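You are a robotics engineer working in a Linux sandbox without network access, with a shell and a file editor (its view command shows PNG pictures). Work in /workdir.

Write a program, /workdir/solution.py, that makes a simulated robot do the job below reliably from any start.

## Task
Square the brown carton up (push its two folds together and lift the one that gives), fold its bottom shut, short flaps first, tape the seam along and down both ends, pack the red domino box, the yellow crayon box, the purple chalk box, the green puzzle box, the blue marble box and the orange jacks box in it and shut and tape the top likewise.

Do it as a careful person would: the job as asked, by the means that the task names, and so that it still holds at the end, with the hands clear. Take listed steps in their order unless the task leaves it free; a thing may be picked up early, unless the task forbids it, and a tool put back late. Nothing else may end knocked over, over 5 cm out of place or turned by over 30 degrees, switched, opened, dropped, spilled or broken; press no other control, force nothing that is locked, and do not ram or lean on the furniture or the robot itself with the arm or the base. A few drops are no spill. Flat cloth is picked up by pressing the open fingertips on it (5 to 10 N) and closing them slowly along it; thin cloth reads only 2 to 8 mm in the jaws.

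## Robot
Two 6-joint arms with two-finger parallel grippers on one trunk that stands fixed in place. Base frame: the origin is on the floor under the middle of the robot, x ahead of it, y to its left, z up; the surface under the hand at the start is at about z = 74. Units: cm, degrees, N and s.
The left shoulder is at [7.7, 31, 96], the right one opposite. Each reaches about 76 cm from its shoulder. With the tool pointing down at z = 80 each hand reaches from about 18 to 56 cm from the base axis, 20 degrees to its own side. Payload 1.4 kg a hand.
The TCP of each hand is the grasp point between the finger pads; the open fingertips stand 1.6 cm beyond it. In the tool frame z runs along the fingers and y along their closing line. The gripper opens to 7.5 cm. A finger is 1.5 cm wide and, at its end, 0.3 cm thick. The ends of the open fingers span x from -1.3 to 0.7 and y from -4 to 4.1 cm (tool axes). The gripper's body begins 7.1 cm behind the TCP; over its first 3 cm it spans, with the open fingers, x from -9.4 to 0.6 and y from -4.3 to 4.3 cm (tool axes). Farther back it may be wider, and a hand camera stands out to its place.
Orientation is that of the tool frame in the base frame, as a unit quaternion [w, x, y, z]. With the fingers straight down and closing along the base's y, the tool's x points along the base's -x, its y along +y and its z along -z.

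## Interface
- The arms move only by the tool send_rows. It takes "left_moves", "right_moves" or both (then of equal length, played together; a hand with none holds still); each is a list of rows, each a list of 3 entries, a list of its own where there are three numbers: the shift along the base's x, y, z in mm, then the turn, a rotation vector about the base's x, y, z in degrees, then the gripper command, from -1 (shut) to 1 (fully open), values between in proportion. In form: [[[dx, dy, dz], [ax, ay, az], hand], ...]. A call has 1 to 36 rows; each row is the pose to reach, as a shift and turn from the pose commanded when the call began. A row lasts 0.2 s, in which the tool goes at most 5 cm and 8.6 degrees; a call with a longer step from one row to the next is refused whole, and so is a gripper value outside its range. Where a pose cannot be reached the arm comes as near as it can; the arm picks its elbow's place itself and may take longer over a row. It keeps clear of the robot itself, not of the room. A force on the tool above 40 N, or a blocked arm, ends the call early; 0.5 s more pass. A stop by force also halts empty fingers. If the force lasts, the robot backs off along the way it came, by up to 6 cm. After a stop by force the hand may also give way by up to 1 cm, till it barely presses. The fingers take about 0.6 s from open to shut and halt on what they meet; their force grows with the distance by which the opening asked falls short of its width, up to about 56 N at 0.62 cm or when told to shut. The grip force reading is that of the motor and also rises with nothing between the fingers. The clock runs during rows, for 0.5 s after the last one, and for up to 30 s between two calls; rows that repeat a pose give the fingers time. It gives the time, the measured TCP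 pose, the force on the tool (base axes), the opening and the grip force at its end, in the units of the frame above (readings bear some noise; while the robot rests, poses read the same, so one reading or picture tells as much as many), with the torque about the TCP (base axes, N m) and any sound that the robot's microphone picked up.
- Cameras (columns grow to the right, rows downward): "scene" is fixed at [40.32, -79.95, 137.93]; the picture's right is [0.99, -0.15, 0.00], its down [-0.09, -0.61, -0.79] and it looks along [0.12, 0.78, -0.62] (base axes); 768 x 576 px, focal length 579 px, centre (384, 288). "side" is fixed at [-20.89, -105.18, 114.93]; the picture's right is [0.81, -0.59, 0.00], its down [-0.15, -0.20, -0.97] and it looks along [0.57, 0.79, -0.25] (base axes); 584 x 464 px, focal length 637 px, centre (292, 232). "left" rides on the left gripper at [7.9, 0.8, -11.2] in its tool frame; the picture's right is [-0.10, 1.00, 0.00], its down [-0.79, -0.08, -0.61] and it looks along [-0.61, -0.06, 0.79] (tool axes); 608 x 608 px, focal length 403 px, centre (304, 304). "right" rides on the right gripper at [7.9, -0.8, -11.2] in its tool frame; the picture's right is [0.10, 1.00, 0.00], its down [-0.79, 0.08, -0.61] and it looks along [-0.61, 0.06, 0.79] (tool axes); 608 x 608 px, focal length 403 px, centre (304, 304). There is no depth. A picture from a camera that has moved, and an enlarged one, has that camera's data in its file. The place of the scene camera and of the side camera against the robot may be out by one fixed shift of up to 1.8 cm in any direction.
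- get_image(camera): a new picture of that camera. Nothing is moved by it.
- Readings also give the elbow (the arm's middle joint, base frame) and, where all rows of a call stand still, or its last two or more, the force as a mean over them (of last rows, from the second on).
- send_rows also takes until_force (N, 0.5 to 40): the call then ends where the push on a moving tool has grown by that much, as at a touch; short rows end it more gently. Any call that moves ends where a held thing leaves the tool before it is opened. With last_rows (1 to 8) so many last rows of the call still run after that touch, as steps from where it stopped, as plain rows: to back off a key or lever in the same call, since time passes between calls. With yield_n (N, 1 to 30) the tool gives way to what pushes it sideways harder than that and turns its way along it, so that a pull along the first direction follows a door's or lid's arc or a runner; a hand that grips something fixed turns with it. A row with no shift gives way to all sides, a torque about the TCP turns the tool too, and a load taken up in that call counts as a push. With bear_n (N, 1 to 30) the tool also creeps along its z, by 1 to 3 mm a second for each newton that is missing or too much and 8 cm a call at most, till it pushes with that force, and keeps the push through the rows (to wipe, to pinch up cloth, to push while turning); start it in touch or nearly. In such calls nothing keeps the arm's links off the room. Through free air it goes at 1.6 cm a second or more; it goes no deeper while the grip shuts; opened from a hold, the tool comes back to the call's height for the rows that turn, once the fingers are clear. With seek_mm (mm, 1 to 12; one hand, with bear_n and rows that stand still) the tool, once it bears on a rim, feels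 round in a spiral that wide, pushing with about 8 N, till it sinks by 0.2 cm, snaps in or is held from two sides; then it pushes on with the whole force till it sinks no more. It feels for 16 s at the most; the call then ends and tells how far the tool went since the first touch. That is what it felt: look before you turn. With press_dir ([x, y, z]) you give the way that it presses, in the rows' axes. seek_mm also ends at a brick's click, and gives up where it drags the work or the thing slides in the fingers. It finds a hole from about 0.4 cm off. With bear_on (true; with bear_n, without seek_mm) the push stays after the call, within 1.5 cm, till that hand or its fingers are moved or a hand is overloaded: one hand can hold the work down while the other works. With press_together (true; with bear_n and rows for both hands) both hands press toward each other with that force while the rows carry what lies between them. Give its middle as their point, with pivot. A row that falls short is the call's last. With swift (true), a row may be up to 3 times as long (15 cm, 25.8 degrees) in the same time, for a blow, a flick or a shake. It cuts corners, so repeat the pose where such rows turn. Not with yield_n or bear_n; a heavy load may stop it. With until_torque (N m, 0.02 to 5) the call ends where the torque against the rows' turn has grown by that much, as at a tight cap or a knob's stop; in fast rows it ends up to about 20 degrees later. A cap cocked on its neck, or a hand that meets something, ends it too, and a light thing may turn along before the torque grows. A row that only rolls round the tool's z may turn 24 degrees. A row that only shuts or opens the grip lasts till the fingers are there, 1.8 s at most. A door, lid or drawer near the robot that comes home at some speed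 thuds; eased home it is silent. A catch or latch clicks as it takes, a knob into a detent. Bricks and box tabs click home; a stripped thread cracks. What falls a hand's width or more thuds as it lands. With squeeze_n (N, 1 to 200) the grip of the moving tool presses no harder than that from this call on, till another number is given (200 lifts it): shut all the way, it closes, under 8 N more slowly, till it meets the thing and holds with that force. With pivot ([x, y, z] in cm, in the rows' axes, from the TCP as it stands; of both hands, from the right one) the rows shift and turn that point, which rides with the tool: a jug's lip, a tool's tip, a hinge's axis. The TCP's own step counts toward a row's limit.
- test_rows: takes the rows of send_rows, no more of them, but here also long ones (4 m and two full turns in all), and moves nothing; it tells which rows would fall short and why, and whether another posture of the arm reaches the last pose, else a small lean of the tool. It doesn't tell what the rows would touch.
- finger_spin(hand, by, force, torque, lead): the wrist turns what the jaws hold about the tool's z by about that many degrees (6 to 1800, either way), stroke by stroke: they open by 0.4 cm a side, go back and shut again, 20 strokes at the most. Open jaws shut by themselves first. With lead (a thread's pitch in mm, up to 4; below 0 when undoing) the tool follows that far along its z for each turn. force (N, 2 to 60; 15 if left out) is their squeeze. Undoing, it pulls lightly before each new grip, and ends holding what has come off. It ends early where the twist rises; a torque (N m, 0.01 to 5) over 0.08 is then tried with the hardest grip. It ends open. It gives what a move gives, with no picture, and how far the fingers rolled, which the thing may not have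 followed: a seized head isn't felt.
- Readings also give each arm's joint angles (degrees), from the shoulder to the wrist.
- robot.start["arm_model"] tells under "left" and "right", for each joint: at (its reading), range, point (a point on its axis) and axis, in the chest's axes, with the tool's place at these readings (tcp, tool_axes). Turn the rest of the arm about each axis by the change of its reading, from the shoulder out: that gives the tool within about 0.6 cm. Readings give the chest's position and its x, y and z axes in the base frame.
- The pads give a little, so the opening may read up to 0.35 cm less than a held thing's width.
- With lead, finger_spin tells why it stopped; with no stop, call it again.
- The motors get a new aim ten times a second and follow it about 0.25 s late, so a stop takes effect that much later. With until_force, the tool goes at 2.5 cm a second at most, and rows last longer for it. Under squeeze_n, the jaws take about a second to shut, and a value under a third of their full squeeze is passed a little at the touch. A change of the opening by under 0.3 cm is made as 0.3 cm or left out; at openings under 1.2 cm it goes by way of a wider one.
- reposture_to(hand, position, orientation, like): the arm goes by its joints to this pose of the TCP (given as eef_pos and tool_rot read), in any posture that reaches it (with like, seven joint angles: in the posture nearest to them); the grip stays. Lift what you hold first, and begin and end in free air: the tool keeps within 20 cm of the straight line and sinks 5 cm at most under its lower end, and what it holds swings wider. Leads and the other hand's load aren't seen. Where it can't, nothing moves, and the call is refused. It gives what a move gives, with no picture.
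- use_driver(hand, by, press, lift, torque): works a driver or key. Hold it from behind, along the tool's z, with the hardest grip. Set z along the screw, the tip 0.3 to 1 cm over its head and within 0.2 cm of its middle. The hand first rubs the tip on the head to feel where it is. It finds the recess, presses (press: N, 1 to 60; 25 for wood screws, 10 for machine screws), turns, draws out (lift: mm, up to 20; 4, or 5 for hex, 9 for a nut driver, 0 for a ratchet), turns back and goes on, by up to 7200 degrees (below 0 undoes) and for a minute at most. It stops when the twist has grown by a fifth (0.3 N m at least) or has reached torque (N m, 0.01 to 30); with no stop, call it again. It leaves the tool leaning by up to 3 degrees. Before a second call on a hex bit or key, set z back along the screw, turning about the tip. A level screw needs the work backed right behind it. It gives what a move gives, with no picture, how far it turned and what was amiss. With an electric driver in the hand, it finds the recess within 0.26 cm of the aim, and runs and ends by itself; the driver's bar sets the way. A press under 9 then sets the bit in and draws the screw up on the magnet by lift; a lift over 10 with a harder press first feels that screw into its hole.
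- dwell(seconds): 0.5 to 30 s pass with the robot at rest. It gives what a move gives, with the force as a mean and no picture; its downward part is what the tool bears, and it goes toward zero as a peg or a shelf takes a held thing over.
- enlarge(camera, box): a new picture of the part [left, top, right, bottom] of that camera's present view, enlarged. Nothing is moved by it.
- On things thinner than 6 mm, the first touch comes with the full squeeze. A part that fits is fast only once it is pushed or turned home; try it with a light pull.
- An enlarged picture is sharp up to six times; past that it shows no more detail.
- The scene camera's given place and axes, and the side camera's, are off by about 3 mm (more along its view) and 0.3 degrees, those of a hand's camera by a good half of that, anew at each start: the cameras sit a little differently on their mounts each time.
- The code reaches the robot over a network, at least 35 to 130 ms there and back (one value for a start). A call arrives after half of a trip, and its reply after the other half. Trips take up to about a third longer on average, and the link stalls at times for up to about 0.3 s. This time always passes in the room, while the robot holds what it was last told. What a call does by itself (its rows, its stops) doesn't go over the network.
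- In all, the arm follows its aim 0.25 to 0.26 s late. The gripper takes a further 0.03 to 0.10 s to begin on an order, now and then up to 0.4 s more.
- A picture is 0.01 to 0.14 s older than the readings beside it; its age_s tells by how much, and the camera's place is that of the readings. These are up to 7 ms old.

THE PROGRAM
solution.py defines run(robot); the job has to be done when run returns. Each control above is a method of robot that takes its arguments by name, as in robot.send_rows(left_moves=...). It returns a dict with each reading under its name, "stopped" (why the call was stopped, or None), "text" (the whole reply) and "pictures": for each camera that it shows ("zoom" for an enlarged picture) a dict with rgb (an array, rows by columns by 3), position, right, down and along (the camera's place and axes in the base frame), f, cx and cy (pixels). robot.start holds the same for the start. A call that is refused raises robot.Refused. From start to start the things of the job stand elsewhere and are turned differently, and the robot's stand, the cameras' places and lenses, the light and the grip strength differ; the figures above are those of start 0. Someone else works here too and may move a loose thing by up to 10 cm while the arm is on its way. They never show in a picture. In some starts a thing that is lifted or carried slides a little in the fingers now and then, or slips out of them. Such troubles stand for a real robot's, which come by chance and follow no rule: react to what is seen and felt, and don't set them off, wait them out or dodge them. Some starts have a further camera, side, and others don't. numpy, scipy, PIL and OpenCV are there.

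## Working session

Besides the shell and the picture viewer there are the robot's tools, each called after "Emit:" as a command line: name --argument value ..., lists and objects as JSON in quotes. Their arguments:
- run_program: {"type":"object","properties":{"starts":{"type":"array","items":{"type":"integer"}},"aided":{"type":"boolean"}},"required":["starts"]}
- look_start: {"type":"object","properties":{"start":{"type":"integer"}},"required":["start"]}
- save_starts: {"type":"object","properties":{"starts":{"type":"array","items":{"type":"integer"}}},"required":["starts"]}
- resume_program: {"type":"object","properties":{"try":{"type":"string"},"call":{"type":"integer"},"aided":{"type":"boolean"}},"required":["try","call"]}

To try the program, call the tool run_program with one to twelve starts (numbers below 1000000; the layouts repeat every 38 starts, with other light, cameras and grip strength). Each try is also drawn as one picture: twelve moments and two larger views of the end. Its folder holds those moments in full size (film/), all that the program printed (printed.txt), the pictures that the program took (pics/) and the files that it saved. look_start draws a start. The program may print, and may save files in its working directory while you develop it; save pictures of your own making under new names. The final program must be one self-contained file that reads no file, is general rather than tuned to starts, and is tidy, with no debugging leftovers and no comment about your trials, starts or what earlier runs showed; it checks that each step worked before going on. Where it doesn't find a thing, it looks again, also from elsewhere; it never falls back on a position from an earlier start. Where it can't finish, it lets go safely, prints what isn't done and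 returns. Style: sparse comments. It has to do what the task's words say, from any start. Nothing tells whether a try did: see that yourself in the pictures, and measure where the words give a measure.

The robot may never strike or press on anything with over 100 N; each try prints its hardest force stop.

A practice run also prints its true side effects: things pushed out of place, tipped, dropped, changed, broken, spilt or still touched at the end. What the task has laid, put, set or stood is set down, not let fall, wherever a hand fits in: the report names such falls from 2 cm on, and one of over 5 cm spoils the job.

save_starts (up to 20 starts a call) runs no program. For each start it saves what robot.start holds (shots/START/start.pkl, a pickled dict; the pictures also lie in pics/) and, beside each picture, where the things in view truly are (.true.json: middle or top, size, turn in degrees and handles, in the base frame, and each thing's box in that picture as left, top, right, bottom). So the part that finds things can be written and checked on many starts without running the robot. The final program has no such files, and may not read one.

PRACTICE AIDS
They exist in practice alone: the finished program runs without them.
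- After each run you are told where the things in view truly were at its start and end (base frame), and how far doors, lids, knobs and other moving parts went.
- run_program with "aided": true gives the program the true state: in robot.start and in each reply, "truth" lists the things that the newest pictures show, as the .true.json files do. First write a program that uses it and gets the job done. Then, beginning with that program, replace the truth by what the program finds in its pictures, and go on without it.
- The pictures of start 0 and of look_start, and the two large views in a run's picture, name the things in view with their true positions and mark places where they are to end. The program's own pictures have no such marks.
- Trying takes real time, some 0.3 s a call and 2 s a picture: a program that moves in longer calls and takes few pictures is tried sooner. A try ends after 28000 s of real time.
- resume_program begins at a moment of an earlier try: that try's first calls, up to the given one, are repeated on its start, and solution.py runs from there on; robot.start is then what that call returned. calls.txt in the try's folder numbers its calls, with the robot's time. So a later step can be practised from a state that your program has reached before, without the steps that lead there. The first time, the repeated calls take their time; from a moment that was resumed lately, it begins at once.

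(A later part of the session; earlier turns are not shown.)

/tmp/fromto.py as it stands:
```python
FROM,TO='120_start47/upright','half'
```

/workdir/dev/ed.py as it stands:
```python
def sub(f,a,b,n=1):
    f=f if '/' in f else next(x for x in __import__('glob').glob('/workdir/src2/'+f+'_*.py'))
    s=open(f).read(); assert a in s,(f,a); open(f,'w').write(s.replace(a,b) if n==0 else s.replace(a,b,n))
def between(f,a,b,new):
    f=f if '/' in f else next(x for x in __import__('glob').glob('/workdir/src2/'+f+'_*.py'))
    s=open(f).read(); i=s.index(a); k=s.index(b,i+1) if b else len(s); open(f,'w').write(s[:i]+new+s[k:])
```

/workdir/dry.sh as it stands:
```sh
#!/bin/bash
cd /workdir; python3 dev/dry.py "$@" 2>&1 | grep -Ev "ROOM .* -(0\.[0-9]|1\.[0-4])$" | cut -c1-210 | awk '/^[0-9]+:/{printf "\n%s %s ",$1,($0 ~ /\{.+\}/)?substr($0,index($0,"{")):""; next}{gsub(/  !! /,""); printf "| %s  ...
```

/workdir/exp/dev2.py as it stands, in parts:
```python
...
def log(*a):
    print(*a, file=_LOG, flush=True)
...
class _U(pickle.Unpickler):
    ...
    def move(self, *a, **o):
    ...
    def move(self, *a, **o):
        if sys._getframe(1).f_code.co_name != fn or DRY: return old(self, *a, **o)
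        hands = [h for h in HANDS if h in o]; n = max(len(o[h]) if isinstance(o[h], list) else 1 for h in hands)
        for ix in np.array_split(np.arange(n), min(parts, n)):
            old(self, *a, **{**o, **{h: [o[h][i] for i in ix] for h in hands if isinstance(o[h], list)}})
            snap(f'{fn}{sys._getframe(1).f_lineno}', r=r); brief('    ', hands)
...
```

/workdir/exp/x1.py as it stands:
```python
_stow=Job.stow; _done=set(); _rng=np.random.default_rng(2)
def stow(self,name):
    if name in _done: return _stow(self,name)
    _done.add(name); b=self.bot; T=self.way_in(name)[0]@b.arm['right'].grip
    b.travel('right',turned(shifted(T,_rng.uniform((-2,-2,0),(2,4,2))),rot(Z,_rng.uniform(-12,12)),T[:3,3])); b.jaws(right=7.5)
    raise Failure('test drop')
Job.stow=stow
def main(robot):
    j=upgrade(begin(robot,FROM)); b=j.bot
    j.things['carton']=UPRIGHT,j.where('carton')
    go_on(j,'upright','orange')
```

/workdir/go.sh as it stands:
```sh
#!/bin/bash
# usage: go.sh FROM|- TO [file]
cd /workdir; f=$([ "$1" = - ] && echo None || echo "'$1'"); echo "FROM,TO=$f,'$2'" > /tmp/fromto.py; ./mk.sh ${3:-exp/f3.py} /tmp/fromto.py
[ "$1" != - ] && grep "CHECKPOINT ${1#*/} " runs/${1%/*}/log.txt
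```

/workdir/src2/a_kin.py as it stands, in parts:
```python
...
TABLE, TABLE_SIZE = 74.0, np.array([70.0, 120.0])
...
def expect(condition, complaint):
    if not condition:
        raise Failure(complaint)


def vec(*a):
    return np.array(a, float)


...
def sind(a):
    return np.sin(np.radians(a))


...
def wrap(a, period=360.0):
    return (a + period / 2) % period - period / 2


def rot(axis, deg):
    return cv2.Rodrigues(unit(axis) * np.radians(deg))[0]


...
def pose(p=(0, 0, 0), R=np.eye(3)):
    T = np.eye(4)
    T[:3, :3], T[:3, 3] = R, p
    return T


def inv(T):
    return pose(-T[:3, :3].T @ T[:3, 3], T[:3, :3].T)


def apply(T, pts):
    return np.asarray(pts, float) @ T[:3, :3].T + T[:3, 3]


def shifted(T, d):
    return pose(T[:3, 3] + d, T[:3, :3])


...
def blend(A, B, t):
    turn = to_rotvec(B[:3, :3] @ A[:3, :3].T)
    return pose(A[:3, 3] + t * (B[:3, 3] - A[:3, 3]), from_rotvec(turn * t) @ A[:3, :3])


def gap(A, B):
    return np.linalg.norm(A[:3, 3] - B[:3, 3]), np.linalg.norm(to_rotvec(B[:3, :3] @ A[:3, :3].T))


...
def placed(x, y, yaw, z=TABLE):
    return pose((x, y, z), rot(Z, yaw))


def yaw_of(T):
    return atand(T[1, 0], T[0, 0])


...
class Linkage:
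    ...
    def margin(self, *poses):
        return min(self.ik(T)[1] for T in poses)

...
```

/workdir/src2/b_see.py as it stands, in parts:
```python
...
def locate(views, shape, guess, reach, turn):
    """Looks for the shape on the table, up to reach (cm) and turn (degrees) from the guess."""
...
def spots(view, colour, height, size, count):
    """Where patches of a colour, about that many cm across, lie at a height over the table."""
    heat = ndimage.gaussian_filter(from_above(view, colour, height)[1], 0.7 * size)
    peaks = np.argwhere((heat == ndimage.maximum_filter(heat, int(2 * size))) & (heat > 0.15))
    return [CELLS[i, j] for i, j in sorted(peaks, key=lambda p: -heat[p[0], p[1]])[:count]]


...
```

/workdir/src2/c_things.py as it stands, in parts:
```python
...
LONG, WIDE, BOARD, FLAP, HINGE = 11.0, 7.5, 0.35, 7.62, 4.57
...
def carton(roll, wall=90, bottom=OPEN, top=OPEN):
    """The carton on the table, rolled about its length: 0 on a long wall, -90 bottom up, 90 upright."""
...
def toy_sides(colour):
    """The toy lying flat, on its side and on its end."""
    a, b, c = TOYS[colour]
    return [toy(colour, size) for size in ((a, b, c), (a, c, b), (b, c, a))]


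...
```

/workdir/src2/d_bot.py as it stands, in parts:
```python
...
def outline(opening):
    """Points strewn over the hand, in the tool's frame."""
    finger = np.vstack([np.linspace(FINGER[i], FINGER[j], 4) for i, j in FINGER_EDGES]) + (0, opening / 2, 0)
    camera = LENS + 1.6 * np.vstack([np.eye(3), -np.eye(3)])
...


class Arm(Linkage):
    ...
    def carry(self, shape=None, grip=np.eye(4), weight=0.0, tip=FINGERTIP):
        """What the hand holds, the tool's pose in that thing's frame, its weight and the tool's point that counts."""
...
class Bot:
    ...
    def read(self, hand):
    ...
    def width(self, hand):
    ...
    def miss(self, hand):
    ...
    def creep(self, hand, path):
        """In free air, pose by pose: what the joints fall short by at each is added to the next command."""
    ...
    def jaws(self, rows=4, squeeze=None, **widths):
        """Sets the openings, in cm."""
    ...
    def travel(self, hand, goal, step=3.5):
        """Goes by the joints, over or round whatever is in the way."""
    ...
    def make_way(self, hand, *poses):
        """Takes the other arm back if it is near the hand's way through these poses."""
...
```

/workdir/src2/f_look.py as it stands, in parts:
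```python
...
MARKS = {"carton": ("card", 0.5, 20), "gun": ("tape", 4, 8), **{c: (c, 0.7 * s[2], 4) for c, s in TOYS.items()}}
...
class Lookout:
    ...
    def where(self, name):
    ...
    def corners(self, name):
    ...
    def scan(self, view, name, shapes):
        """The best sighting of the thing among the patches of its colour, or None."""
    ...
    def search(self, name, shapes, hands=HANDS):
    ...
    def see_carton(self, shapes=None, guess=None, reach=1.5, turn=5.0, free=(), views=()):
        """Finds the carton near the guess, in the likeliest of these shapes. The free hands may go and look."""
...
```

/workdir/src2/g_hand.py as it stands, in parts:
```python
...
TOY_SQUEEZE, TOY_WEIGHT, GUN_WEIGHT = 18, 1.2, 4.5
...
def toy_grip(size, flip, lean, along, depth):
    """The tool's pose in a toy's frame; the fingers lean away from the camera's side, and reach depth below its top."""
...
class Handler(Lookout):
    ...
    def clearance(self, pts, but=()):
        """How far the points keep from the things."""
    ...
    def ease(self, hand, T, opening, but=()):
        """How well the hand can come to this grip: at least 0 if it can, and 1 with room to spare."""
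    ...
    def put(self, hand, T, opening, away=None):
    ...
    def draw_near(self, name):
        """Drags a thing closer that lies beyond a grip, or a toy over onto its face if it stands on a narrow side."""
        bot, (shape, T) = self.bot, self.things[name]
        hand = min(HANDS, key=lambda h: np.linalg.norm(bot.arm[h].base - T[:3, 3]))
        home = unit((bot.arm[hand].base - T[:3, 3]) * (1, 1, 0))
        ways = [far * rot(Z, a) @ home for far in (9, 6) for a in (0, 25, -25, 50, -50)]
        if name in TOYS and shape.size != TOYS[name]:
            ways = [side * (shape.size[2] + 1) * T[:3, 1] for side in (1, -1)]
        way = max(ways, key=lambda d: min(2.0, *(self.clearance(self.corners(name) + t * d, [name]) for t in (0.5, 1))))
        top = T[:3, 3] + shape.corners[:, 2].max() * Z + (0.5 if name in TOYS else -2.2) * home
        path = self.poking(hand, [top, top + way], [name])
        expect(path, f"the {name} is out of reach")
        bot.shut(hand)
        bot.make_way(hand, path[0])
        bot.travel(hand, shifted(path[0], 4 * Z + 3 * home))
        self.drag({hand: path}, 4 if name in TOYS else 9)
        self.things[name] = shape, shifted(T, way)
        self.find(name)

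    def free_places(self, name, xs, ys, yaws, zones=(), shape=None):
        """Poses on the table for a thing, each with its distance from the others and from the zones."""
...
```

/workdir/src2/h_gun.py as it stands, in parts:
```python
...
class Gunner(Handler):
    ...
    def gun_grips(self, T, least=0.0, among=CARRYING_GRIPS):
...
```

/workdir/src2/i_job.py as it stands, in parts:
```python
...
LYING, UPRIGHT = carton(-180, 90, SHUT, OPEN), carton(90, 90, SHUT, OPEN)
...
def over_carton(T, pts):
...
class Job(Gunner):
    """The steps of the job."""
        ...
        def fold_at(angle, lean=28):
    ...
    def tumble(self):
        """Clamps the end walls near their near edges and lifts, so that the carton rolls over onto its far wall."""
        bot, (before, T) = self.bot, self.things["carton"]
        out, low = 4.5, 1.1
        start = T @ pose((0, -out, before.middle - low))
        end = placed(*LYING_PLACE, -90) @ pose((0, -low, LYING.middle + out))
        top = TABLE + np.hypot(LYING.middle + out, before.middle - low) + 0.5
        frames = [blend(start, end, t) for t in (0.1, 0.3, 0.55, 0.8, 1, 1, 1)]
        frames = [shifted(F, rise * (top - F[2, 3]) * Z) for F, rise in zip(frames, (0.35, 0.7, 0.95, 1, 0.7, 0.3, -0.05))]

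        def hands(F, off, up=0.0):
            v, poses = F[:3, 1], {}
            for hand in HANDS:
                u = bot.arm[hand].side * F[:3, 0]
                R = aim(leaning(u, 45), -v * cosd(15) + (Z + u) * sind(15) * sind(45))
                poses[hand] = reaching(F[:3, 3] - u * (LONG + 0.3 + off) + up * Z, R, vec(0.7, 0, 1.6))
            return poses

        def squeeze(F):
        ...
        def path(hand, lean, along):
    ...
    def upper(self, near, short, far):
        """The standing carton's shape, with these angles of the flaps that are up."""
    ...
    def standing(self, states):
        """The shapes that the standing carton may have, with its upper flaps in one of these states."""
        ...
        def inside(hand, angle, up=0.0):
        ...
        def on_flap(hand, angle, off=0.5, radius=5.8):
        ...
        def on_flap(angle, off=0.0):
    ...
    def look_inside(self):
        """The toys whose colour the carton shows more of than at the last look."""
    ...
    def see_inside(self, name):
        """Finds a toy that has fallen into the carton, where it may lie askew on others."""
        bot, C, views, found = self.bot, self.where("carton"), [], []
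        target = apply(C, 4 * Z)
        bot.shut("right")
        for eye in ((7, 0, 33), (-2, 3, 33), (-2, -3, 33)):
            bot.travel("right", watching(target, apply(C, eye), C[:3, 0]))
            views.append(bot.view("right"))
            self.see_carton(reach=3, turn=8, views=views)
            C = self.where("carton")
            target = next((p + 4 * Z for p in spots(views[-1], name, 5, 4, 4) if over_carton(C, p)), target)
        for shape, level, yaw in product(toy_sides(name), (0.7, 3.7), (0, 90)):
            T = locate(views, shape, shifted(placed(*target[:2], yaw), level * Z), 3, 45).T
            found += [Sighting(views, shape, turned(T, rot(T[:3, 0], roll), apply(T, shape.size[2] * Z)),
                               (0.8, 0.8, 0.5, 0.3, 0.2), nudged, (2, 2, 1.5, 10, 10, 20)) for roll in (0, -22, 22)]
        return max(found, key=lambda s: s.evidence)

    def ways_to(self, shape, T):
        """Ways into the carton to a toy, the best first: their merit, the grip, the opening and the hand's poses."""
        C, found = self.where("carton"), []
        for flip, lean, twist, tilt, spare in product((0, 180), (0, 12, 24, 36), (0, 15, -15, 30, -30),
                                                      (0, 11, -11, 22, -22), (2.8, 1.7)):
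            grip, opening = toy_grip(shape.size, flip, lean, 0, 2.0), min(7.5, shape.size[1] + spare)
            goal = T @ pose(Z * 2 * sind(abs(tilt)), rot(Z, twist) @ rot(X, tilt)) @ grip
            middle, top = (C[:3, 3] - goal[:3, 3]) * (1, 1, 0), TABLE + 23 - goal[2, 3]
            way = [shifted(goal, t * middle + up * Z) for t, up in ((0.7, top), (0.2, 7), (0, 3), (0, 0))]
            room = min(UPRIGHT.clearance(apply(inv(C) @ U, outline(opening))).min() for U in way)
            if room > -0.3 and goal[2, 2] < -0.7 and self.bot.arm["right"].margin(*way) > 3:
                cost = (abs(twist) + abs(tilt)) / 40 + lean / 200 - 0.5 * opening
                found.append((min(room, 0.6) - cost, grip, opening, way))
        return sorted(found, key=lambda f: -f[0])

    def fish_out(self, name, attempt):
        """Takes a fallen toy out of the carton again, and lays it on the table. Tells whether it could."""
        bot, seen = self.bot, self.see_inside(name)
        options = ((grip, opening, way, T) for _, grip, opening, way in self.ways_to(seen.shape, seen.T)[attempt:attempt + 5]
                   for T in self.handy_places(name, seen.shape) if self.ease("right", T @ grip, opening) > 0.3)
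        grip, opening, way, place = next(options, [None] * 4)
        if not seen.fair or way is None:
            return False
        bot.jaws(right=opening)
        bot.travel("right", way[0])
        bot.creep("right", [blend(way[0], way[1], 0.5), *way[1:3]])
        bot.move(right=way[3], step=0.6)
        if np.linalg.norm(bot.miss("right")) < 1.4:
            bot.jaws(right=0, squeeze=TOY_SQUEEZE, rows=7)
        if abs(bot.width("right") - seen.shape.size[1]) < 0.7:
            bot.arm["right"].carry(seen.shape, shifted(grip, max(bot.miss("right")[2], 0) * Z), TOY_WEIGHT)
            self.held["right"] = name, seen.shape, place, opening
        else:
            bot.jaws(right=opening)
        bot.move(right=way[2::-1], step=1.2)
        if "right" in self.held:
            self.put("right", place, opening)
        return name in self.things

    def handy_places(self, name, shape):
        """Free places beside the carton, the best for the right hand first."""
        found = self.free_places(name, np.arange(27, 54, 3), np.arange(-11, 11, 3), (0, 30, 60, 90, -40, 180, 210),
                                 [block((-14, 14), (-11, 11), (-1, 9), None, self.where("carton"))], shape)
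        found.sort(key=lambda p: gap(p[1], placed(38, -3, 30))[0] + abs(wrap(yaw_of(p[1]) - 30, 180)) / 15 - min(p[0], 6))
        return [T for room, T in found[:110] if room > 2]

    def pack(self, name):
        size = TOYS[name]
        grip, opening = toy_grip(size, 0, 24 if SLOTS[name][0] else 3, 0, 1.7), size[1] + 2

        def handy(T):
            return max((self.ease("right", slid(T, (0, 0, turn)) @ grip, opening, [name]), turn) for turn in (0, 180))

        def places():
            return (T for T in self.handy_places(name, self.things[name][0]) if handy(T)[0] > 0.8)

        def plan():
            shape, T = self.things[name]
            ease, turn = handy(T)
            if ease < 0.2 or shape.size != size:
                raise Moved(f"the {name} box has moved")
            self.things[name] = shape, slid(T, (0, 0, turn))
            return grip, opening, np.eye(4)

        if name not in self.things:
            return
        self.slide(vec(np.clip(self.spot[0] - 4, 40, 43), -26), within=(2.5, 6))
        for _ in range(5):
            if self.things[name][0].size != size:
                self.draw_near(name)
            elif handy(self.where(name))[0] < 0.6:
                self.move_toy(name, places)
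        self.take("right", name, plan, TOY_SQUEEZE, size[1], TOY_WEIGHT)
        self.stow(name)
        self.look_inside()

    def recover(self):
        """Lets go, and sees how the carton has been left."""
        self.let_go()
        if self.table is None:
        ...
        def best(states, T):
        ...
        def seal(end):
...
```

```bash
cd /workdir && cat > /tmp/e.py <<'E'
exec(open('dev/ed.py').read())
sub('i',"        return max(found, key=lambda s: s.evidence)\n\n    def ways_to","        return max(found, key=lambda s: s.evidence - 0.45 * s.count)\n\n    def ways_to")
between('i',"    def ways_to(","    def handy_places",'''    def ways_to(self, shape, T):
        """Ways into the carton to a toy, the best first: their merit, the grip, the opening and the hand's poses."""
        C, rim, found = self.where("carton"), UPRIGHT.corners[:, 2].max(), []
        for flip, lean, twist, tilt, spare in product((0, 180), (0, 12, 24, 36), (0, 15, -15, 30, -30),
                                                      (0, 11, -11, 22, -22), (2.8, 1.7)):
            grip, opening = toy_grip(shape.size, flip, lean, 0, 2.0), min(7.5, shape.size[1] + spare)
            goal = T @ pose(Z * 2 * sind(abs(tilt)), rot(Z, twist) @ rot(X, tilt)) @ grip
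            middle, top = (C[:3, 3] - goal[:3, 3]) * (1, 1, 0), TABLE + 23 - goal[2, 3]
            way = [shifted(goal, t * middle + up * Z) for t, up in ((0.7, top), (0.2, 7), (0, 3), (0, 0))]
            pts = np.vstack([apply(inv(C) @ U, outline(opening)) for U in way])
            room = np.maximum(((LONG, WIDE) - np.abs(pts[:, :2])).min(1), pts[:, 2] - rim).min()
            if room > -0.3 and goal[2, 2] < -0.7 and self.bot.arm["right"].margin(*way) > 3:
                cost = (abs(twist) + abs(tilt)) / 40 + lean / 200 - 0.5 * opening
                found.append((min(room, 0.8) - cost, grip, opening, way))
        return sorted(found, key=lambda f: -f[0])

    def fish_out(self, name, attempt):
        """Takes a fallen toy out of the carton again, and lays it on the table. Tells whether it could."""
        bot, seen = self.bot, self.see_inside(name)
        ways = self.ways_to(seen.shape, seen.T)[attempt:attempt + 5]
        options = ((grip, opening, way, T) for _, grip, opening, way in ways
                   for T in self.handy_places(name, seen.shape) if self.ease("right", T @ grip, opening) > 0.3)
        grip, opening, way, place = next(options, [None] * 4)
        if not seen.fair or way is None:
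            return False
        bot.jaws(right=opening)
        bot.travel("right", way[0])
        with suppress(Failure):
            bot.creep("right", [*(blend(way[0], way[1], t) for t in (0.5, 0.8)), *way[1:3]])
            expect(np.linalg.norm(bot.miss("right")) < 1.4, "the hand has met something")
            bot.move(right=way[3], step=0.6)
            if np.linalg.norm(bot.miss("right")) < 1.4:
                bot.jaws(right=0, squeeze=TOY_SQUEEZE, rows=7)
                if abs(bot.width("right") - seen.shape.size[1]) < 0.7:
                    bot.arm["right"].carry(seen.shape, shifted(grip, max(bot.miss("right")[2], 0) * Z), TOY_WEIGHT)
                    self.held["right"] = name, seen.shape, place, opening
                else:
                    bot.jaws(right=opening)
        bot.move(right=[U for U in way[:0:-1] if U[2, 3] > bot.read("right")[2, 3] + 1] + way[:1], step=1.2)
        if "right" in self.held:
            self.put("right", place, opening)
        return name in self.things

''')
sub('i',"""        self.stow(name)
        self.look_inside()
""","""        self.stow(name)
        if name not in self.look_inside():
            self.search(name, toy_sides(name))
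            expect(over_carton(self.where("carton"), self.where(name)[:3, 3]), f"the {name} box is not in the carton")
            del self.things[name]
""")
sub('g',"""        bot.make_way(hand, path[0])
        bot.travel(hand, shifted(path[0], 4 * Z + 3 * home))""","""        bot.make_way(hand, *path)
        bot.travel(hand, shifted(path[0], 4 * Z + 3 * home))""")
E
python3 /tmp/e.py && cat >> exp/dev2.py <<'E'
_li=Job.look_inside
def _look_inside(self):
    old=self.inside; r=_li(self); log('  more',r,{k[0]:round(float(v-old[k]),1) for k,v in self.inside.items() if abs(v-old[k])>1}); return r
Job.look_inside=_look_inside
E
./go.sh 120_start47/upright orange exp/x1.py
```

```text
built
CHECKPOINT upright call 629 t 940.1 real 800
```

Emit:
resume_program --try "120_start47" --call 629 --aided true

```text
start 47: the program ran to its end; ended at 2625 s after 1095 calls; force stops 0; side effects: post puzzle was dropped, not set down; picture: runs/125_start47/film.png
truly, at the start (base frame, cm): brown carton middle [48.2, -12.2, 74.2], turned -53.0 degrees; red domino box middle [52.5, 27.1, 75.7], turned 47.0 degrees; brown carton inside top [45.0, -14.6, 81.8], turned -53.0 degrees; yellow crayon box middle [38.6, 11.5, 75.1], turned -11.0 degrees; purple chalk box middle [58.5, 10.4, 75.3], turned -74.0 degrees; green puzzle box middle [68.7, 21.5, 75.8], turned 58.0 degrees; blue marble box middle [46.6, 37.4, 75.8], turned -7.0 degrees; orange jacks box middle [68.9, 33.3, 75.5], turned 161.0 degrees; brown carton left bottom flap middle [39.7, -14.2, 74.8], turned to 0.0 degrees (shut 90.0, open 0.0); brown carton front bottom flap middle [41.5, -17.3, 74.2], turned to 0.0 degrees (shut 90.0, open 0.0); brown carton left wall middle [46.1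, -9.4, 74.8], turned to 2.0 degrees (shut 90.0, open 0.0); brown carton left top flap middle [52.4, -4.6, 74.8], turned to 0.0 degrees (shut 90.0, open 0.0); pink gift tray middle [50.0, 67.8, 76.5], turned -90.0 degrees; brown carton front top flap middle [54.9, -7.1, 74.2], turned to 0.0 degrees (shut 90.0, open 0.0); brown carton back bottom flap middle [50.6, -29.2, 75.1], turned to 0.0 degrees (shut 90.0, open 0.0); brown carton back wall middle [57.3, -24.1, 75.1], turned to 178.0 degrees (shut 90.0, open 0.0)
truly, at the end (base frame, cm): brown carton middle [35.8, -26.0, 78.7], turned 89.0 degrees; red domino box middle [48.7, -20.6, 76.4], turned 89.0 degrees; brown carton inside top [43.5, -26.1, 74.8], turned 89.0 degrees; yellow crayon box middle [38.7, -20.7, 75.8], turned 89.0 degrees; purple chalk box middle [38.3, -30.1, 76.0], turned -90.0 degrees; green puzzle box middle [42.9, -24.7, 77.8], turned -91.0 degrees; blue marble box middle [46.6, 37.4, 75.8], turned -7.0 degrees; orange jacks box middle [68.9, 33.3, 75.5], turned 161.0 degrees; brown carton front top flap middle [35.8, -26.0, 87.1], turned to -1.1 degrees (shut 90.0, open 0.0); brown carton back top flap middle [50.9, -26.3, 87.1], turned to 5.2 degrees (shut 90.0, open 0.0); brown carton back wall middle [51.2, -26.3, 78.7], turned to 90.0 degrees (shut 90.0, open 0.0); brown carton right top flap middle [43.8, -14.9, 86.7], turned to -1.2 degrees (shut 90.0, open 0.0); brown carton back bottom flap middle [47.4, -26.2, 74.2], turned to 90.0 degrees (shut 90.0, open 0.0); brown carton right bottom flap middle [43.7, -18.8, 74.5], turned to 89.7 degrees (shut 90.0, open 0.0); brown carton right wall middle [43.8, -15.0, 78.7], turned to 90.0 degrees (shut 90.0, open 0.0); brown carton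 left bottom flap middle [43.4, -33.5, 74.5], turned to 89.7 degrees (shut 90.0, open 0.0)
truly, parts that move: brown carton left bottom flap turns from 90 (shut) to 0 (open) degrees: 0 at the start, 0 to 89.9 on the way, 89.7 at the end; brown carton front bottom flap turns from 90 (shut) to 0 (open) degrees: 0 at the start, 0 to 90.2 on the way, 90 at the end; brown carton left wall turns from 90 (shut) to 0 (open) degrees: 2 at the start, 2 to 90.1 on the way, 90 at the end; brown carton left top flap turns from 90 (shut) to 0 (open) degrees: 0 at the start, -1.5 to 0 on the way, -1.3 at the end; brown carton front top flap turns from 90 (shut) to 0 (open) degrees: 0 at the start, -1.6 to 0.7 on the way, -1.1 at the end; brown carton back bottom flap turns from 90 (shut) to 0 (open) degrees: 0 at the start, 0 to 90.2 on the way, 90 at the end; brown carton back wall turns from 90 (shut) to 0 (open) degrees: 178 at the start, 90 to 178 on the way, 90 at the end; brown carton right top flap turns from 90 (shut) to 0 (open) degrees: -0 at the start, -1.3 to -0 on the way, -1.2 at the end
```

```bash
cd /workdir && grep -v "^  see " runs/125_start47/log.txt | cut -c1-220
```

```text
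  !! FAIL pack:2573>stow:2872 test drop
  more ['red', 'orange'] {'r': 6.7, 'o': 10.5}
  inside red (10, 4.8, 3.4) 159 sh0.94 sc0.30 True [-1.81 -0.53  2.22] tilt 10 (array([ 0.7, -0.1, -0.1]), 0, 3, 0)
  more ['red', 'orange'] {'r': 14.1, 'o': 9.2}
  TOY red [-4.7  2.3  2.4] 0 0
CHECKPOINT red call 769 t 1168.8 real 178
  !! FAIL pack:2573>stow:2872 test drop
  more ['yellow'] {'r': -3.8, 'y': 17.0, 'o': 2.1}
  inside yellow (9.2, 5.2, 2.2) 122 sh0.99 sc0.57 True [-4.19  1.09  4.35] tilt 2 (array([ 0.6,  0. , -0.9]), 1, 0, 0)
  inside yellow (5.2, 2.2, 9.2) 77 sh0.92 sc0.19 True [-3.16 -0.15  1.79] tilt 6 (array([-0.1, -1.7, -1.5]), -1, 90, 0)
  inside yellow (9.2, 2.2, 5.2) 84 sh0.93 sc0.30 True [-4.66  0.27  3.29] tilt 2 (array([ 0.5, -0.2, -0. ]), 0, 90, 0)
  found yellow  (37.7,-0.0,40) ([37.3, -0.1, 75.1], 39.0, 180)
  more ['red', 'yellow'] {'r': 6.4, 'y': 16.6, 'o': -1.1}
  TOY yellow [-5.2 -4.4  1.8] 0 180
CHECKPOINT yellow call 975 t 1487.1 real 416
  !! FAIL pack:2573>stow:2872 test drop
  more ['red', 'yellow', 'purple'] {'r': 5.8, 'y': 11.5, 'p': 19.5, 'o': 1.2}
  inside purple (8.5, 4.5, 2.6) 155 sh0.84 sc0.72 True [0.98 0.69 2.1 ] tilt 10 (array([ 1.1, -0.3, -1.1]), 1, 22, 0)
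  inside purple (8.5, 4.5, 2.6) 152 sh0.95 sc0.65 True [0.84 0.28 3.22] tilt 24 (array([ 0.6, -0.2,  0. ]), 1, 27, 0)
  inside purple (8.5, 4.5, 2.6) 165 sh0.83 sc0.57 True [0.56 0.3  2.87] tilt 21 (array([ 0.6, -0.1, -0.1]), 0, 39, 0)
  !! STOP find_fallen:2476>fish_out:2534 stopped in row 4 (right hand): the held thing left the tool; the commanded pose is now the measured one
  !! FAIL find_fallen:2476>fish_out:2534 stopped in row 4 (right hand): the held thing left the tool; the commanded pose is now the measured 
  more ['red', 'yellow', 'purple'] {'r': 3.6, 'y': 3.8, 'p': 16.0, 'o': 1.9}
  inside purple (8.5, 4.5, 2.6) 144 sh0.85 sc0.75 True [ 0.38 -0.04  4.35] tilt 8 (array([ 0.5, -0.1,  1.3]), -2, 40, 0)
  inside purple (8.5, 4.5, 2.6) 154 sh0.90 sc0.70 True [ 0.21 -0.46  3.92] tilt 6 (array([ 0.4, -0. ,  0.9]), -1, 39, 0)
  !! STOP find_fallen:2476>fish_out:2534 stopped in row 4 (right hand): the held thing left the tool; the commanded pose is now the measured one
  !! FAIL find_fallen:2476>fish_out:2534 stopped in row 4 (right hand): the held thing left the tool; the commanded pose is now the measured 
  more ['red', 'yellow', 'purple'] {'r': 4.0, 'y': 5.5, 'p': 14.7}
  inside purple (8.5, 4.5, 2.6) 135 sh0.93 sc0.66 True [ 0.27 -0.52  3.36] tilt 2 (array([0.5, 0. , 0.4]), 0, 41, 0)
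  !! STOP find_fallen:2476>fish_out:2534 stopped in row 5 (right hand): the held thing left the tool; the commanded pose is now the measured one
  !! FAIL find_fallen:2476>fish_out:2534 stopped in row 5 (right hand): the held thing left the tool; the commanded pose is now the measured 
  more ['yellow', 'purple'] {'r': 1.3, 'y': 6.7, 'p': 15.5}
  inside purple (8.5, 2.6, 4.5) 167 sh0.90 sc0.96 True [0.24 1.71 3.49] tilt 8 (array([0.8, 0. , 0.7]), 2, 90, 0)
  found purple  (40.2,-3.2,25) ([39.4, -3.3, 75.3], 25.0, 0)
  more ['purple', 'orange'] {'r': 1.8, 'y': 1.0, 'p': 3.6, 'o': 3.2}
  TOY purple [ 4.4 -3.5  2. ] -1 0
CHECKPOINT purple call 1374 t 2127.9 real 898
  !! FAIL pack:2573>stow:2872 test drop
  more ['purple', 'green'] {'r': 1.6, 'y': 2.7, 'p': 6.2, 'g': 18.0, 'o': -2.6}
  inside green (7.5, 5.5, 3.6) 174 sh0.92 sc0.77 True [-1.59 -0.33  4.46] tilt 28 (array([ 0.5, -0.2, -0. ]), 1, 33, 0)
  inside green (7.5, 5.5, 3.6) 177 sh0.89 sc0.71 True [-1.73 -0.52  3.69] tilt 23 (array([ 0.6, -0.3, -0.3]), 1, 41, 0)
  inside green (7.5, 3.6, 5.5) 150 sh0.86 sc0.66 True [-1.85 -0.93  3.48] tilt 21 (array([ 0.2, -0. , -0.3]), 1, 41, 0)
  !! STOP find_fallen:2476>fish_out:2534 stopped in row 4 (right hand): the held thing left the tool; the commanded pose is now the measured one
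  !! FAIL find_fallen:2476>fish_out:2534 stopped in row 4 (right hand): the held thing left the tool; the commanded pose is now the measured 
  more ['purple', 'green'] {'r': 2.6, 'p': 5.8, 'g': 14.8, 'o': -4.1}
  inside green (7.5, 5.5, 3.6) 156 sh0.80 sc0.65 True [-2.   -0.88  4.74] tilt 13 (array([0.2, 0.1, 0.9]), -1, 41, 0)
  inside green (7.5, 5.5, 3.6) 160 sh0.86 sc0.72 True [-1.83 -0.46  3.74] tilt 24 (array([ 0.6, -0.1, -0.1]), -1, 41, 0)
  !! STOP find_fallen:2476>fish_out:2534 stopped in row 4 (right hand): the held thing left the tool; the commanded pose is now the measured one
  !! FAIL find_fallen:2476>fish_out:2534 stopped in row 4 (right hand): the held thing left the tool; the commanded pose is now the measured 
  more ['red', 'green'] {'r': 3.6, 'g': 15.5, 'o': -2.8}
  inside green (7.5, 5.5, 3.6) 124 sh0.88 sc0.80 True [-1.74 -0.97  4.67] tilt 11 (array([0.3, 0. , 0.9]), 1, 48, 0)
  inside green (7.5, 3.6, 5.5) 149 sh0.87 sc0.59 True [-1.62 -0.88  3.88] tilt 19 (array([ 0.2, -0.2,  0.1]), 1, 48, 0)
  !! STOP find_fallen:2476>fish_out:2534 stopped in row 4 (right hand): the held thing left the tool; the commanded pose is now the measured one
  !! FAIL find_fallen:2476>fish_out:2534 stopped in row 4 (right hand): the held thing left the tool; the commanded pose is now the measured 
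  more ['green'] {'r': 1.7, 'y': 2.5, 'p': 1.2, 'g': 15.5, 'o': -5.0}
  inside green (7.5, 3.6, 5.5) 142 sh0.89 sc0.67 True [-1.57 -0.95  3.63] tilt 21 (array([ 0.2, -0.2, -0.2]), 1, 42, 0)
  inside green (7.5, 5.5, 3.6) 156 sh0.83 sc0.69 True [-1.69 -0.4   3.58] tilt 23 (array([ 0.7, -0. , -0.2]), 0, 43, 0)
  !! STOP find_fallen:2476>fish_out:2534 stopped in row 4 (right hand): the held thing left the tool; the commanded pose is now the measured one
  !! FAIL find_fallen:2476>fish_out:2534 stopped in row 4 (right hand): the held thing left the tool; the commanded pose is now the measured 
ABORT Failure('stopped in row 4 (right hand): the held thing left the tool; the commanded pose is now the measured one') [('main', 2877), ('go_on', 2829), ('_persisting', 2849), ('persist', 2615), ('g', 2843), ('<lambda>
  TRUE abort [35.8, -26.0, 78.7] yaw 89.0 tilt 90 wall 90.0 bbf=90 btf=5 fbf=90 rbf=90
```

```bash
cd /workdir && cp -r src2 /workdir/src2_bak21 && awk 'length>120{print FILENAME":"FNR": "length": "$0}' src2/*.py; python3 -m pyflakes <(cat src2/*.py) 2>&1 | head; sed -n 60,213p src2/a_kin.py
```

```text
src2/f_look.py:43: 125:         return [p for p in spots(view, *MARKS[name], 4) if all(s.clearance(apply(inv(T), p + 2 * Z)) >= 1 for s, T in others)
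src2/f_look.py:65: 127:         targets = [(h, vec(x, y * self.bot.arm[h].side, TABLE)) for h in hands for y in (15, 55, 35, -5, 72) for x in (42, 62)]
src2/f_look.py:164: 122:             seen = max(filter(None, (self.scan(v, name, [shape]) for v in views)), key=lambda s: s.evidence, default=None)
src2/g_hand.py:178: 121:                     cost = abs(twist) / 30 + abs(tilt) / 20 + abs(lean) / 150 + 0.2 * abs(along) - 0.15 * (depth + spare)
src2/h_gun.py:34: 128:             return next(((grip, T) for T in places for least in grips for grip in self.gun_grips(T, least, grips[least])), None)
src2/h_gun.py:102: 128:             places = self.free_places("gun", np.arange(32, 66, 3), np.arange(-76, -44, 3), (10, 22, 35, -110, -125), self.zones)
src2/i_job.py:9: 129: FLAP_STATES = [(0, 0, 0), (0, 30, 0), (0, 65, 0), (0, 75, 12), (0, 80, 28), (0, 85, 42), (0, 88, 53), (25, 88, 53), (42, 88, 42),
src2/i_job.py:49: 122:         """Finds the carton on its long wall, and the angle of its end walls; the guess is for the lower wall's middle."""
src2/i_job.py:137: 123:         bot.move(right=[shifted(fold_at(80, 25), 2 * u + Z), shifted(fold_at(80, 25), 5 * (u + Z))], push={"right": 0 * Z})
src2/i_job.py:148: 123:         frames = [shifted(F, rise * (top - F[2, 3]) * Z) for F, rise in zip(frames, (0.35, 0.7, 0.95, 1, 0.7, 0.3, -0.05))]
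src2/i_job.py:189: 123:         frames = [shifted(blend(*pivots, t * t), min(1.5, 9 * t, 9 - 9 * t) * Z) @ pose(R=rot(X, -90 * t)) @ pose(-far * Y)
src2/i_job.py:234: 128:             seen = max((locate(views, carton(-90, shape.wall + d), T, 0.5, 4) for d in (0, -step, step)), key=lambda s: s.merit)
src2/i_job.py:256: 129:         stations = [(T, shape.wall, 0), *((blend(T, goal, t), np.interp(t, (0, 1), (shape.wall, 90)), 0.8) for t in (0, 0.5, 1)),
src2/i_job.py:456: 121:             bot.move(left=on_flap(angle), push={"left": (force + more) * way, "right": 0.5 * v - 19 * Z}, step=1, rows=3)
src2/i_job.py:500: 122:                     self.see_carton([self.upper(*state) for state in ((90, 90, 90), (40, 90, 90), (90, 90, 40))], reach=2)
src2/i_job.py:561: 127:         bot.creep("right", [blend(a, b, t) for a, b, ts in zip(way, way[1:], ((0.25, 0.6, 1), (1,), (0.4, 0.75))) for t in ts])
src2/i_job.py:661: 122:         found.sort(key=lambda p: gap(p[1], placed(38, -3, 30))[0] + abs(wrap(yaw_of(p[1]) - 30, 180)) / 15 - min(p[0], 6))
src2/i_job.py:724: 122:             seen = best([(*old[:i], a, *old[i + 1:]) for a in range(old[i] - 15, old[i] + 16, 3) if 0 <= a <= 90], seen.T)
src2/i_job.py:747: 122:                 ("making room", self.make_room), ("squaring the carton", self.square), ("standing it on end", self.stand),
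python3.13: No module named pyflakes


def atand(y, x):
    return np.degrees(np.arctan2(y, x))


def wrap(a, period=360.0):
    return (a + period / 2) % period - period / 2


def rot(axis, deg):
    return cv2.Rodrigues(unit(axis) * np.radians(deg))[0]


def from_rotvec(deg):
    return cv2.Rodrigues(np.radians(np.asarray(deg, float)))[0]


def to_rotvec(R):
    return np.degrees(Rotation.from_matrix(R).as_rotvec())


def pose(p=(0, 0, 0), R=np.eye(3)):
    T = np.eye(4)
    T[:3, :3], T[:3, 3] = R, p
    return T


def inv(T):
    return pose(-T[:3, :3].T @ T[:3, 3], T[:3, :3].T)


def apply(T, pts):
    return np.asarray(pts, float) @ T[:3, :3].T + T[:3, 3]


def shifted(T, d):
    return pose(T[:3, 3] + d, T[:3, :3])


def turned(T, R, about):
    return pose(about + R @ (T[:3, 3] - about), R @ T[:3, :3])


def blend(A, B, t):
    turn = to_rotvec(B[:3, :3] @ A[:3, :3].T)
    return pose(A[:3, 3] + t * (B[:3, 3] - A[:3, 3]), from_rotvec(turn * t) @ A[:3, :3])


def gap(A, B):
    return np.linalg.norm(A[:3, 3] - B[:3, 3]), np.linalg.norm(to_rotvec(B[:3, :3] @ A[:3, :3].T))


def aim(z, x):
    """Tool axes with the fingers along z and the camera's side as near to x as can be."""
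    z = unit(z)
    y = unit(np.cross(z, x))
    return np.column_stack([np.cross(y, z), y, z])


def placed(x, y, yaw, z=TABLE):
    return pose((x, y, z), rot(Z, yaw))


def yaw_of(T):
    return atand(T[1, 0], T[0, 0])


def nudged(T, x):
    """The pose after a shift (cm) and a turn (degrees) in its own axes."""
    return T @ pose(x[:3], from_rotvec(x[3:6]))


def leaning(toward, deg):
    """The direction that points down, tilted by deg toward a level direction."""
    return -Z * cosd(deg) + np.asarray(toward, float) * sind(deg)


def reaching(p, R, point=FINGERTIP):
    """The pose with the axes R that puts a point of the tool at p."""
    return pose(np.asarray(p, float) - R @ point, R)


class Linkage:
    """An arm's kinematics, with the errors of its joints' zeros and of its place."""

    def __init__(self, hand):
        self.side = 1.0 if hand == "left" else -1.0
        self.offset, self.shift = np.zeros(6), np.zeros(3)

    @property
    def base(self):
        return vec(6, 30 * self.side, 96) + self.shift

    def chain(self, q):
        """Shoulder, elbow, wrist pitch joint, wrist centre and the tool's pose."""
        s, q = self.side, q + self.offset
        yaw = rot(Z, -s * q[0])
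        shoulder = self.base + 2 * yaw[:, 0]
        elbow = shoulder + UPPER * yaw @ vec(sind(q[1]), 0, cosd(q[1]))
        a = q[1] + q[2] - FORE_BEND
        pitch = elbow + FORE * yaw @ vec(sind(a), 0, cosd(a))
        Rp = yaw @ rot(Y, q[1] + q[2] + q[3] - 180)
        wrist = pitch - WRIST * Rp[:, 2]
        R = Rp @ rot(X, s * (q[4] - 90)) @ rot(Z, s * q[5]) @ DOWN
        return shoulder, elbow, pitch, wrist, pose(wrist + R @ TCP_FROM_WRIST, R)

    def fk(self, q):
        return self.chain(q)[4]

    def ik(self, T):
        """Joint angles, and their margin in degrees to the nearest limit (negative: out of reach)."""
        s = self.side
        w = T[:3, 3] - T[:3, :3] @ TCP_FROM_WRIST - self.base
        yaw = atand(w[1], w[0])
        M = rot(Z, -yaw) @ T[:3, :3] @ DOWN
        roll = -np.degrees(np.arcsin(np.clip(M[1, 2], -1, 1)))
        pitch, spin = atand(M[0, 2], M[2, 2]), atand(M[1, 0], M[1, 1])
        r, h = np.hypot(w[0], w[1]) - 2 + WRIST * sind(pitch), w[2] + WRIST * cosd(pitch)
        d = np.hypot(r, h)
        bend = np.degrees(np.arccos(np.clip((d * d - UPPER ** 2 - FORE ** 2) / (2 * UPPER * FORE), -1, 1)))
        q2 = atand(r, h) - atand(FORE * sind(bend), UPPER + FORE * cosd(bend))
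        q3 = bend + FORE_BEND
        q = vec(-s * yaw, q2, q3, pitch + 180 - q2 - q3, 90 + s * roll, s * spin) - self.offset
        return q, min((q - Q_LOW).min(), (Q_HIGH - q).min(), 6 * (UPPER + FORE - 0.4 - d))

    def margin(self, *poses):
        return min(self.ik(T)[1] for T in poses)

    def give(self, q, force, point):
        """The degrees by which the joints give while they exert this force at a point of the tool."""
        s = self.side
        shoulder, elbow, pitch, wrist, T = self.chain(q)
        across = rot(Z, -s * q[0])[:, 1]
        axes = [-s * Z, across, across, across, s * np.cross(across, unit(pitch - wrist)), -s * T[:3, 2]]
        places = [self.base, shoulder, elbow, pitch, wrist, wrist]
        torque = np.einsum("ij,ij->i", axes, np.cross(apply(T, point) - places, force)) / 100
        return np.degrees(torque / STIFFNESS)

    def eased(self, T, point=FINGERTIP, margin=3.0):
        """The pose, spun and pitched about a point of the tool by as little as its reach asks for."""
        p, spin = apply(T, point), self.ik(T)[0][5]
        excess = np.clip(spin - np.clip(spin, Q_LOW[5] + margin + 1, Q_HIGH[5] - margin - 1), -14, 14)
        T = turned(T, rot(T[:3, 2], self.side * excess), p)
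        across = np.cross(Z, apply(T, -TCP_FROM_WRIST) - self.base)
        best = None
        for deg in sorted(np.arange(-30, 61.0), key=abs):
            U = turned(T, rot(across, -deg), p)
            m = self.margin(U)
            if m >= margin:
                return U
            if best is None or m > best[0] + 0.2:
                best = m, U
        return best[1]
```

```bash
cd /workdir && cat > /tmp/e.py <<'E'
exec(open('dev/ed.py').read())
sub('f','''        return [p for p in spots(view, *MARKS[name], 4) if all(s.clearance(apply(inv(T), p + 2 * Z)) >= 1 for s, T in others)
''','''        return [p for p in spots(view, *MARKS[name], 4)
                if all(s.clearance(apply(inv(T), p + 2 * Z)) >= 1 for s, T in others)
''')
sub('f','''        targets = [(h, vec(x, y * self.bot.arm[h].side, TABLE)) for h in hands for y in (15, 55, 35, -5, 72) for x in (42, 62)]
''','''        targets = [(h, vec(x, y * self.bot.arm[h].side, TABLE))
                   for h, y, x in product(hands, (15, 55, 35, -5, 72), (42, 62))]
''')
sub('f','''            seen = max(filter(None, (self.scan(v, name, [shape]) for v in views)), key=lambda s: s.evidence, default=None)
''','''            sightings = filter(None, (self.scan(v, name, [shape]) for v in views))
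            seen = max(sightings, key=lambda s: s.evidence, default=None)
''')
sub('g','''                    cost = abs(twist) / 30 + abs(tilt) / 20 + abs(lean) / 150 + 0.2 * abs(along) - 0.15 * (depth + spare)
                    if ease > -0.4:
''','''                    cost = abs(twist) / 30 + abs(tilt) / 20 + abs(lean) / 150 + abs(along) / 5 - 0.15 * (depth + spare)
                    if ease > -0.4:
''')
sub('h','''            return next(((grip, T) for T in places for least in grips for grip in self.gun_grips(T, least, grips[least])), None)
''','''            return next(((grip, T) for T in places for least in grips
                         for grip in self.gun_grips(T, least, grips[least])), None)
''')
sub('h','''            places = self.free_places("gun", np.arange(32, 66, 3), np.arange(-76, -44, 3), (10, 22, 35, -110, -125), self.zones)
''','''            yaws = 10, 22, 35, -110, -125
            places = self.free_places("gun", np.arange(32, 66, 3), np.arange(-76, -44, 3), yaws, self.zones)
''')
sub('i','''FLAP_STATES = [(0, 0, 0), (0, 30, 0), (0, 65, 0), (0, 75, 12), (0, 80, 28), (0, 85, 42), (0, 88, 53), (25, 88, 53), (42, 88, 42),
               (53, 88, 53), (90, 90, 90)]''','''FLAP_STATES = [(0, 0, 0), (0, 30, 0), (0, 65, 0), (0, 75, 12), (0, 80, 28), (0, 85, 42), (0, 88, 53), (25, 88, 53),
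               (42, 88, 42), (53, 88, 53), (90, 90, 90)]''')
sub('i','''"""Finds the carton on its long wall, and the angle of its end walls; the guess is for the lower wall's middle."""''','''"""Finds the carton on its long wall, and the angle of its end walls. The guess is that wall's middle."""''')
sub('i','''        bot.move(right=[shifted(fold_at(80, 25), 2 * u + Z), shifted(fold_at(80, 25), 5 * (u + Z))], push={"right": 0 * Z})
''','''        bot.move(right=[shifted(fold_at(80, 25), d) for d in (2 * u + Z, 5 * (u + Z))], push={"right": 0 * Z})
''')
sub('i','''        frames = [blend(start, end, t) for t in (0.1, 0.3, 0.55, 0.8, 1, 1, 1)]
        frames = [shifted(F, rise * (top - F[2, 3]) * Z) for F, rise in zip(frames, (0.35, 0.7, 0.95, 1, 0.7, 0.3, -0.05))]
''','''        frames = [blend(start, end, t) for t in (0.1, 0.3, 0.55, 0.8, 1, 1, 1)]
        rises = 0.35, 0.7, 0.95, 1, 0.7, 0.3, -0.05
        frames = [shifted(F, rise * (top - F[2, 3]) * Z) for F, rise in zip(frames, rises)]
''')
sub('i','''        frames = [shifted(blend(*pivots, t * t), min(1.5, 9 * t, 9 - 9 * t) * Z) @ pose(R=rot(X, -90 * t)) @ pose(-far * Y)
                  for t in np.linspace(0, 1, 10)]
''','''        frames = [shifted(blend(*pivots, t * t), min(1.5, 9 * t, 9 - 9 * t) * Z)
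                  @ pose(R=rot(X, -90 * t)) @ pose(-far * Y) for t in np.linspace(0, 1, 10)]
''')
sub('i','''            seen = max((locate(views, carton(-90, shape.wall + d), T, 0.5, 4) for d in (0, -step, step)), key=lambda s: s.merit)
''','''            shapes = [carton(-90, shape.wall + d) for d in (0, -step, step)]
            seen = max((locate(views, s, T, 0.5, 4) for s in shapes), key=lambda s: s.merit)
''')
sub('i','''        stations = [(T, shape.wall, 0), *((blend(T, goal, t), np.interp(t, (0, 1), (shape.wall, 90)), 0.8) for t in (0, 0.5, 1)),
                    (goal, beyond, 0.8), (goal, 90, 0.8), (goal, 90, -0.3)]
''','''        lifted = [(blend(T, goal, t), np.interp(t, (0, 1), (shape.wall, 90)), 0.8) for t in (0, 0.5, 1)]
        stations = [(T, shape.wall, 0), *lifted, (goal, beyond, 0.8), (goal, 90, 0.8), (goal, 90, -0.3)]
''')
sub('i','''            bot.move(left=on_flap(angle), push={"left": (force + more) * way, "right": 0.5 * v - 19 * Z}, step=1, rows=3)
''','''            pushes = {"left": (force + more) * way, "right": 0.5 * v - 19 * Z}
            bot.move(left=on_flap(angle), push=pushes, step=1, rows=3)
''')
sub('i','''                    self.see_carton([self.upper(*state) for state in ((90, 90, 90), (40, 90, 90), (90, 90, 40))], reach=2)
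''','''                    self.see_carton(self.standing([(90, 90, 90), (40, 90, 90), (90, 90, 40)]), reach=2)
''')
sub('i','''        bot.creep("right", [blend(a, b, t) for a, b, ts in zip(way, way[1:], ((0.25, 0.6, 1), (1,), (0.4, 0.75))) for t in ts])
''','''        stops = (0.25, 0.6, 1), (1,), (0.4, 0.75)
        bot.creep("right", [blend(a, b, t) for a, b, ts in zip(way, way[1:], stops) for t in ts])
''')
sub('i','''        found.sort(key=lambda p: gap(p[1], placed(38, -3, 30))[0] + abs(wrap(yaw_of(p[1]) - 30, 180)) / 15 - min(p[0], 6))
''','''        best = placed(38, -3, 30)
        found.sort(key=lambda p: gap(p[1], best)[0] + abs(wrap(yaw_of(p[1]) - yaw_of(best), 180)) / 15 - min(p[0], 6))
''')
sub('i','''            seen = best([(*old[:i], a, *old[i + 1:]) for a in range(old[i] - 15, old[i] + 16, 3) if 0 <= a <= 90], seen.T)
''','''            angles = [a for a in range(old[i] - 15, old[i] + 16, 3) if 0 <= a <= 90]
            seen = best([(*old[:i], a, *old[i + 1:]) for a in angles], seen.T)
''')
sub('i','''                ("making room", self.make_room), ("squaring the carton", self.square), ("standing it on end", self.stand),
                *seal("bottom"), ("turning it upright", self.turn_over),
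''','''                ("making room", self.make_room), ("squaring the carton", self.square),
                ("standing it on end", self.stand), *seal("bottom"), ("turning it upright", self.turn_over),
''')
E
python3 /tmp/e.py; awk 'length>120{print FILENAME":"FNR": "length}' src2/*.py; ./go.sh - end; cat exp/f3.py; ./dry.sh 2,5 -f -e 2>&1 | tail -5
```

```text
built
NAMES=['cal','survey','room','square','stand','half','turned','taped','upright',*TOYS,'half2','turned2','taped2','end']
def main(robot):
    j=begin(robot,FROM); FROM and upgrade(j); steps=dict(zip(NAMES,j.steps())); name=FROM and FROM.split('/')[1]
    if FROM: j.held={h:(*t,None,5.5)[:4] for h,t in j.held.items()}; sh=j.things['carton'][0]; j.things['carton']=(UPRIGHT if sh.roll==90 and name in ('upright','back',*TOYS) else sh),j.where('carton'); sh.__dict__.setdefault('flaps',(0,0,0))
    for name in NAMES[NAMES.index({'back':'orange'}.get(name,name))+1 if FROM else 0:NAMES.index(TO)+1]:
        j.persist(steps[name][1])
        if name in ('survey','room','end'): report(j)
        if name in TOYS: toys(j,name)
        if name=='room': log('  spot',j.spot)
        checkpoint(j,name)
    if TO=='end': j.leave(); log('DONE')

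2:  | ROOM fold_near_flap:2350 left -2.4 | ROOM fold_near_flap:2350 right -2.4 | FAIL pack:2585>search:1185 the red is not to be found 
5:  | ROOM fold_near_flap:2350 left -2.4 | ROOM fold_near_flap:2350 right -2.4 | FAIL pack:2585>search:1185 the yellow is not to be found 
```

```bash
cd /workdir && cat dry.sh; grep -n "look_inside" dev/*.py exp/*.py | head
```

```text
#!/bin/bash
cd /workdir; python3 dev/dry.py "$@" 2>&1 | grep -Ev "ROOM .* -(0\.[0-9]|1\.[0-4])$" | cut -c1-210 | awk '/^[0-9]+:/{printf "\n%s %s ",$1,($0 ~ /\{.+\}/)?substr($0,index($0,"{")):""; next}{gsub(/  !! /,""); printf "| %s ",substr($0,1,130)}' | cut -c1-330; echo
exp/dev2.py:209:_li=Job.look_inside
exp/dev2.py:210:def _look_inside(self):
exp/dev2.py:212:Job.look_inside=_look_inside
```

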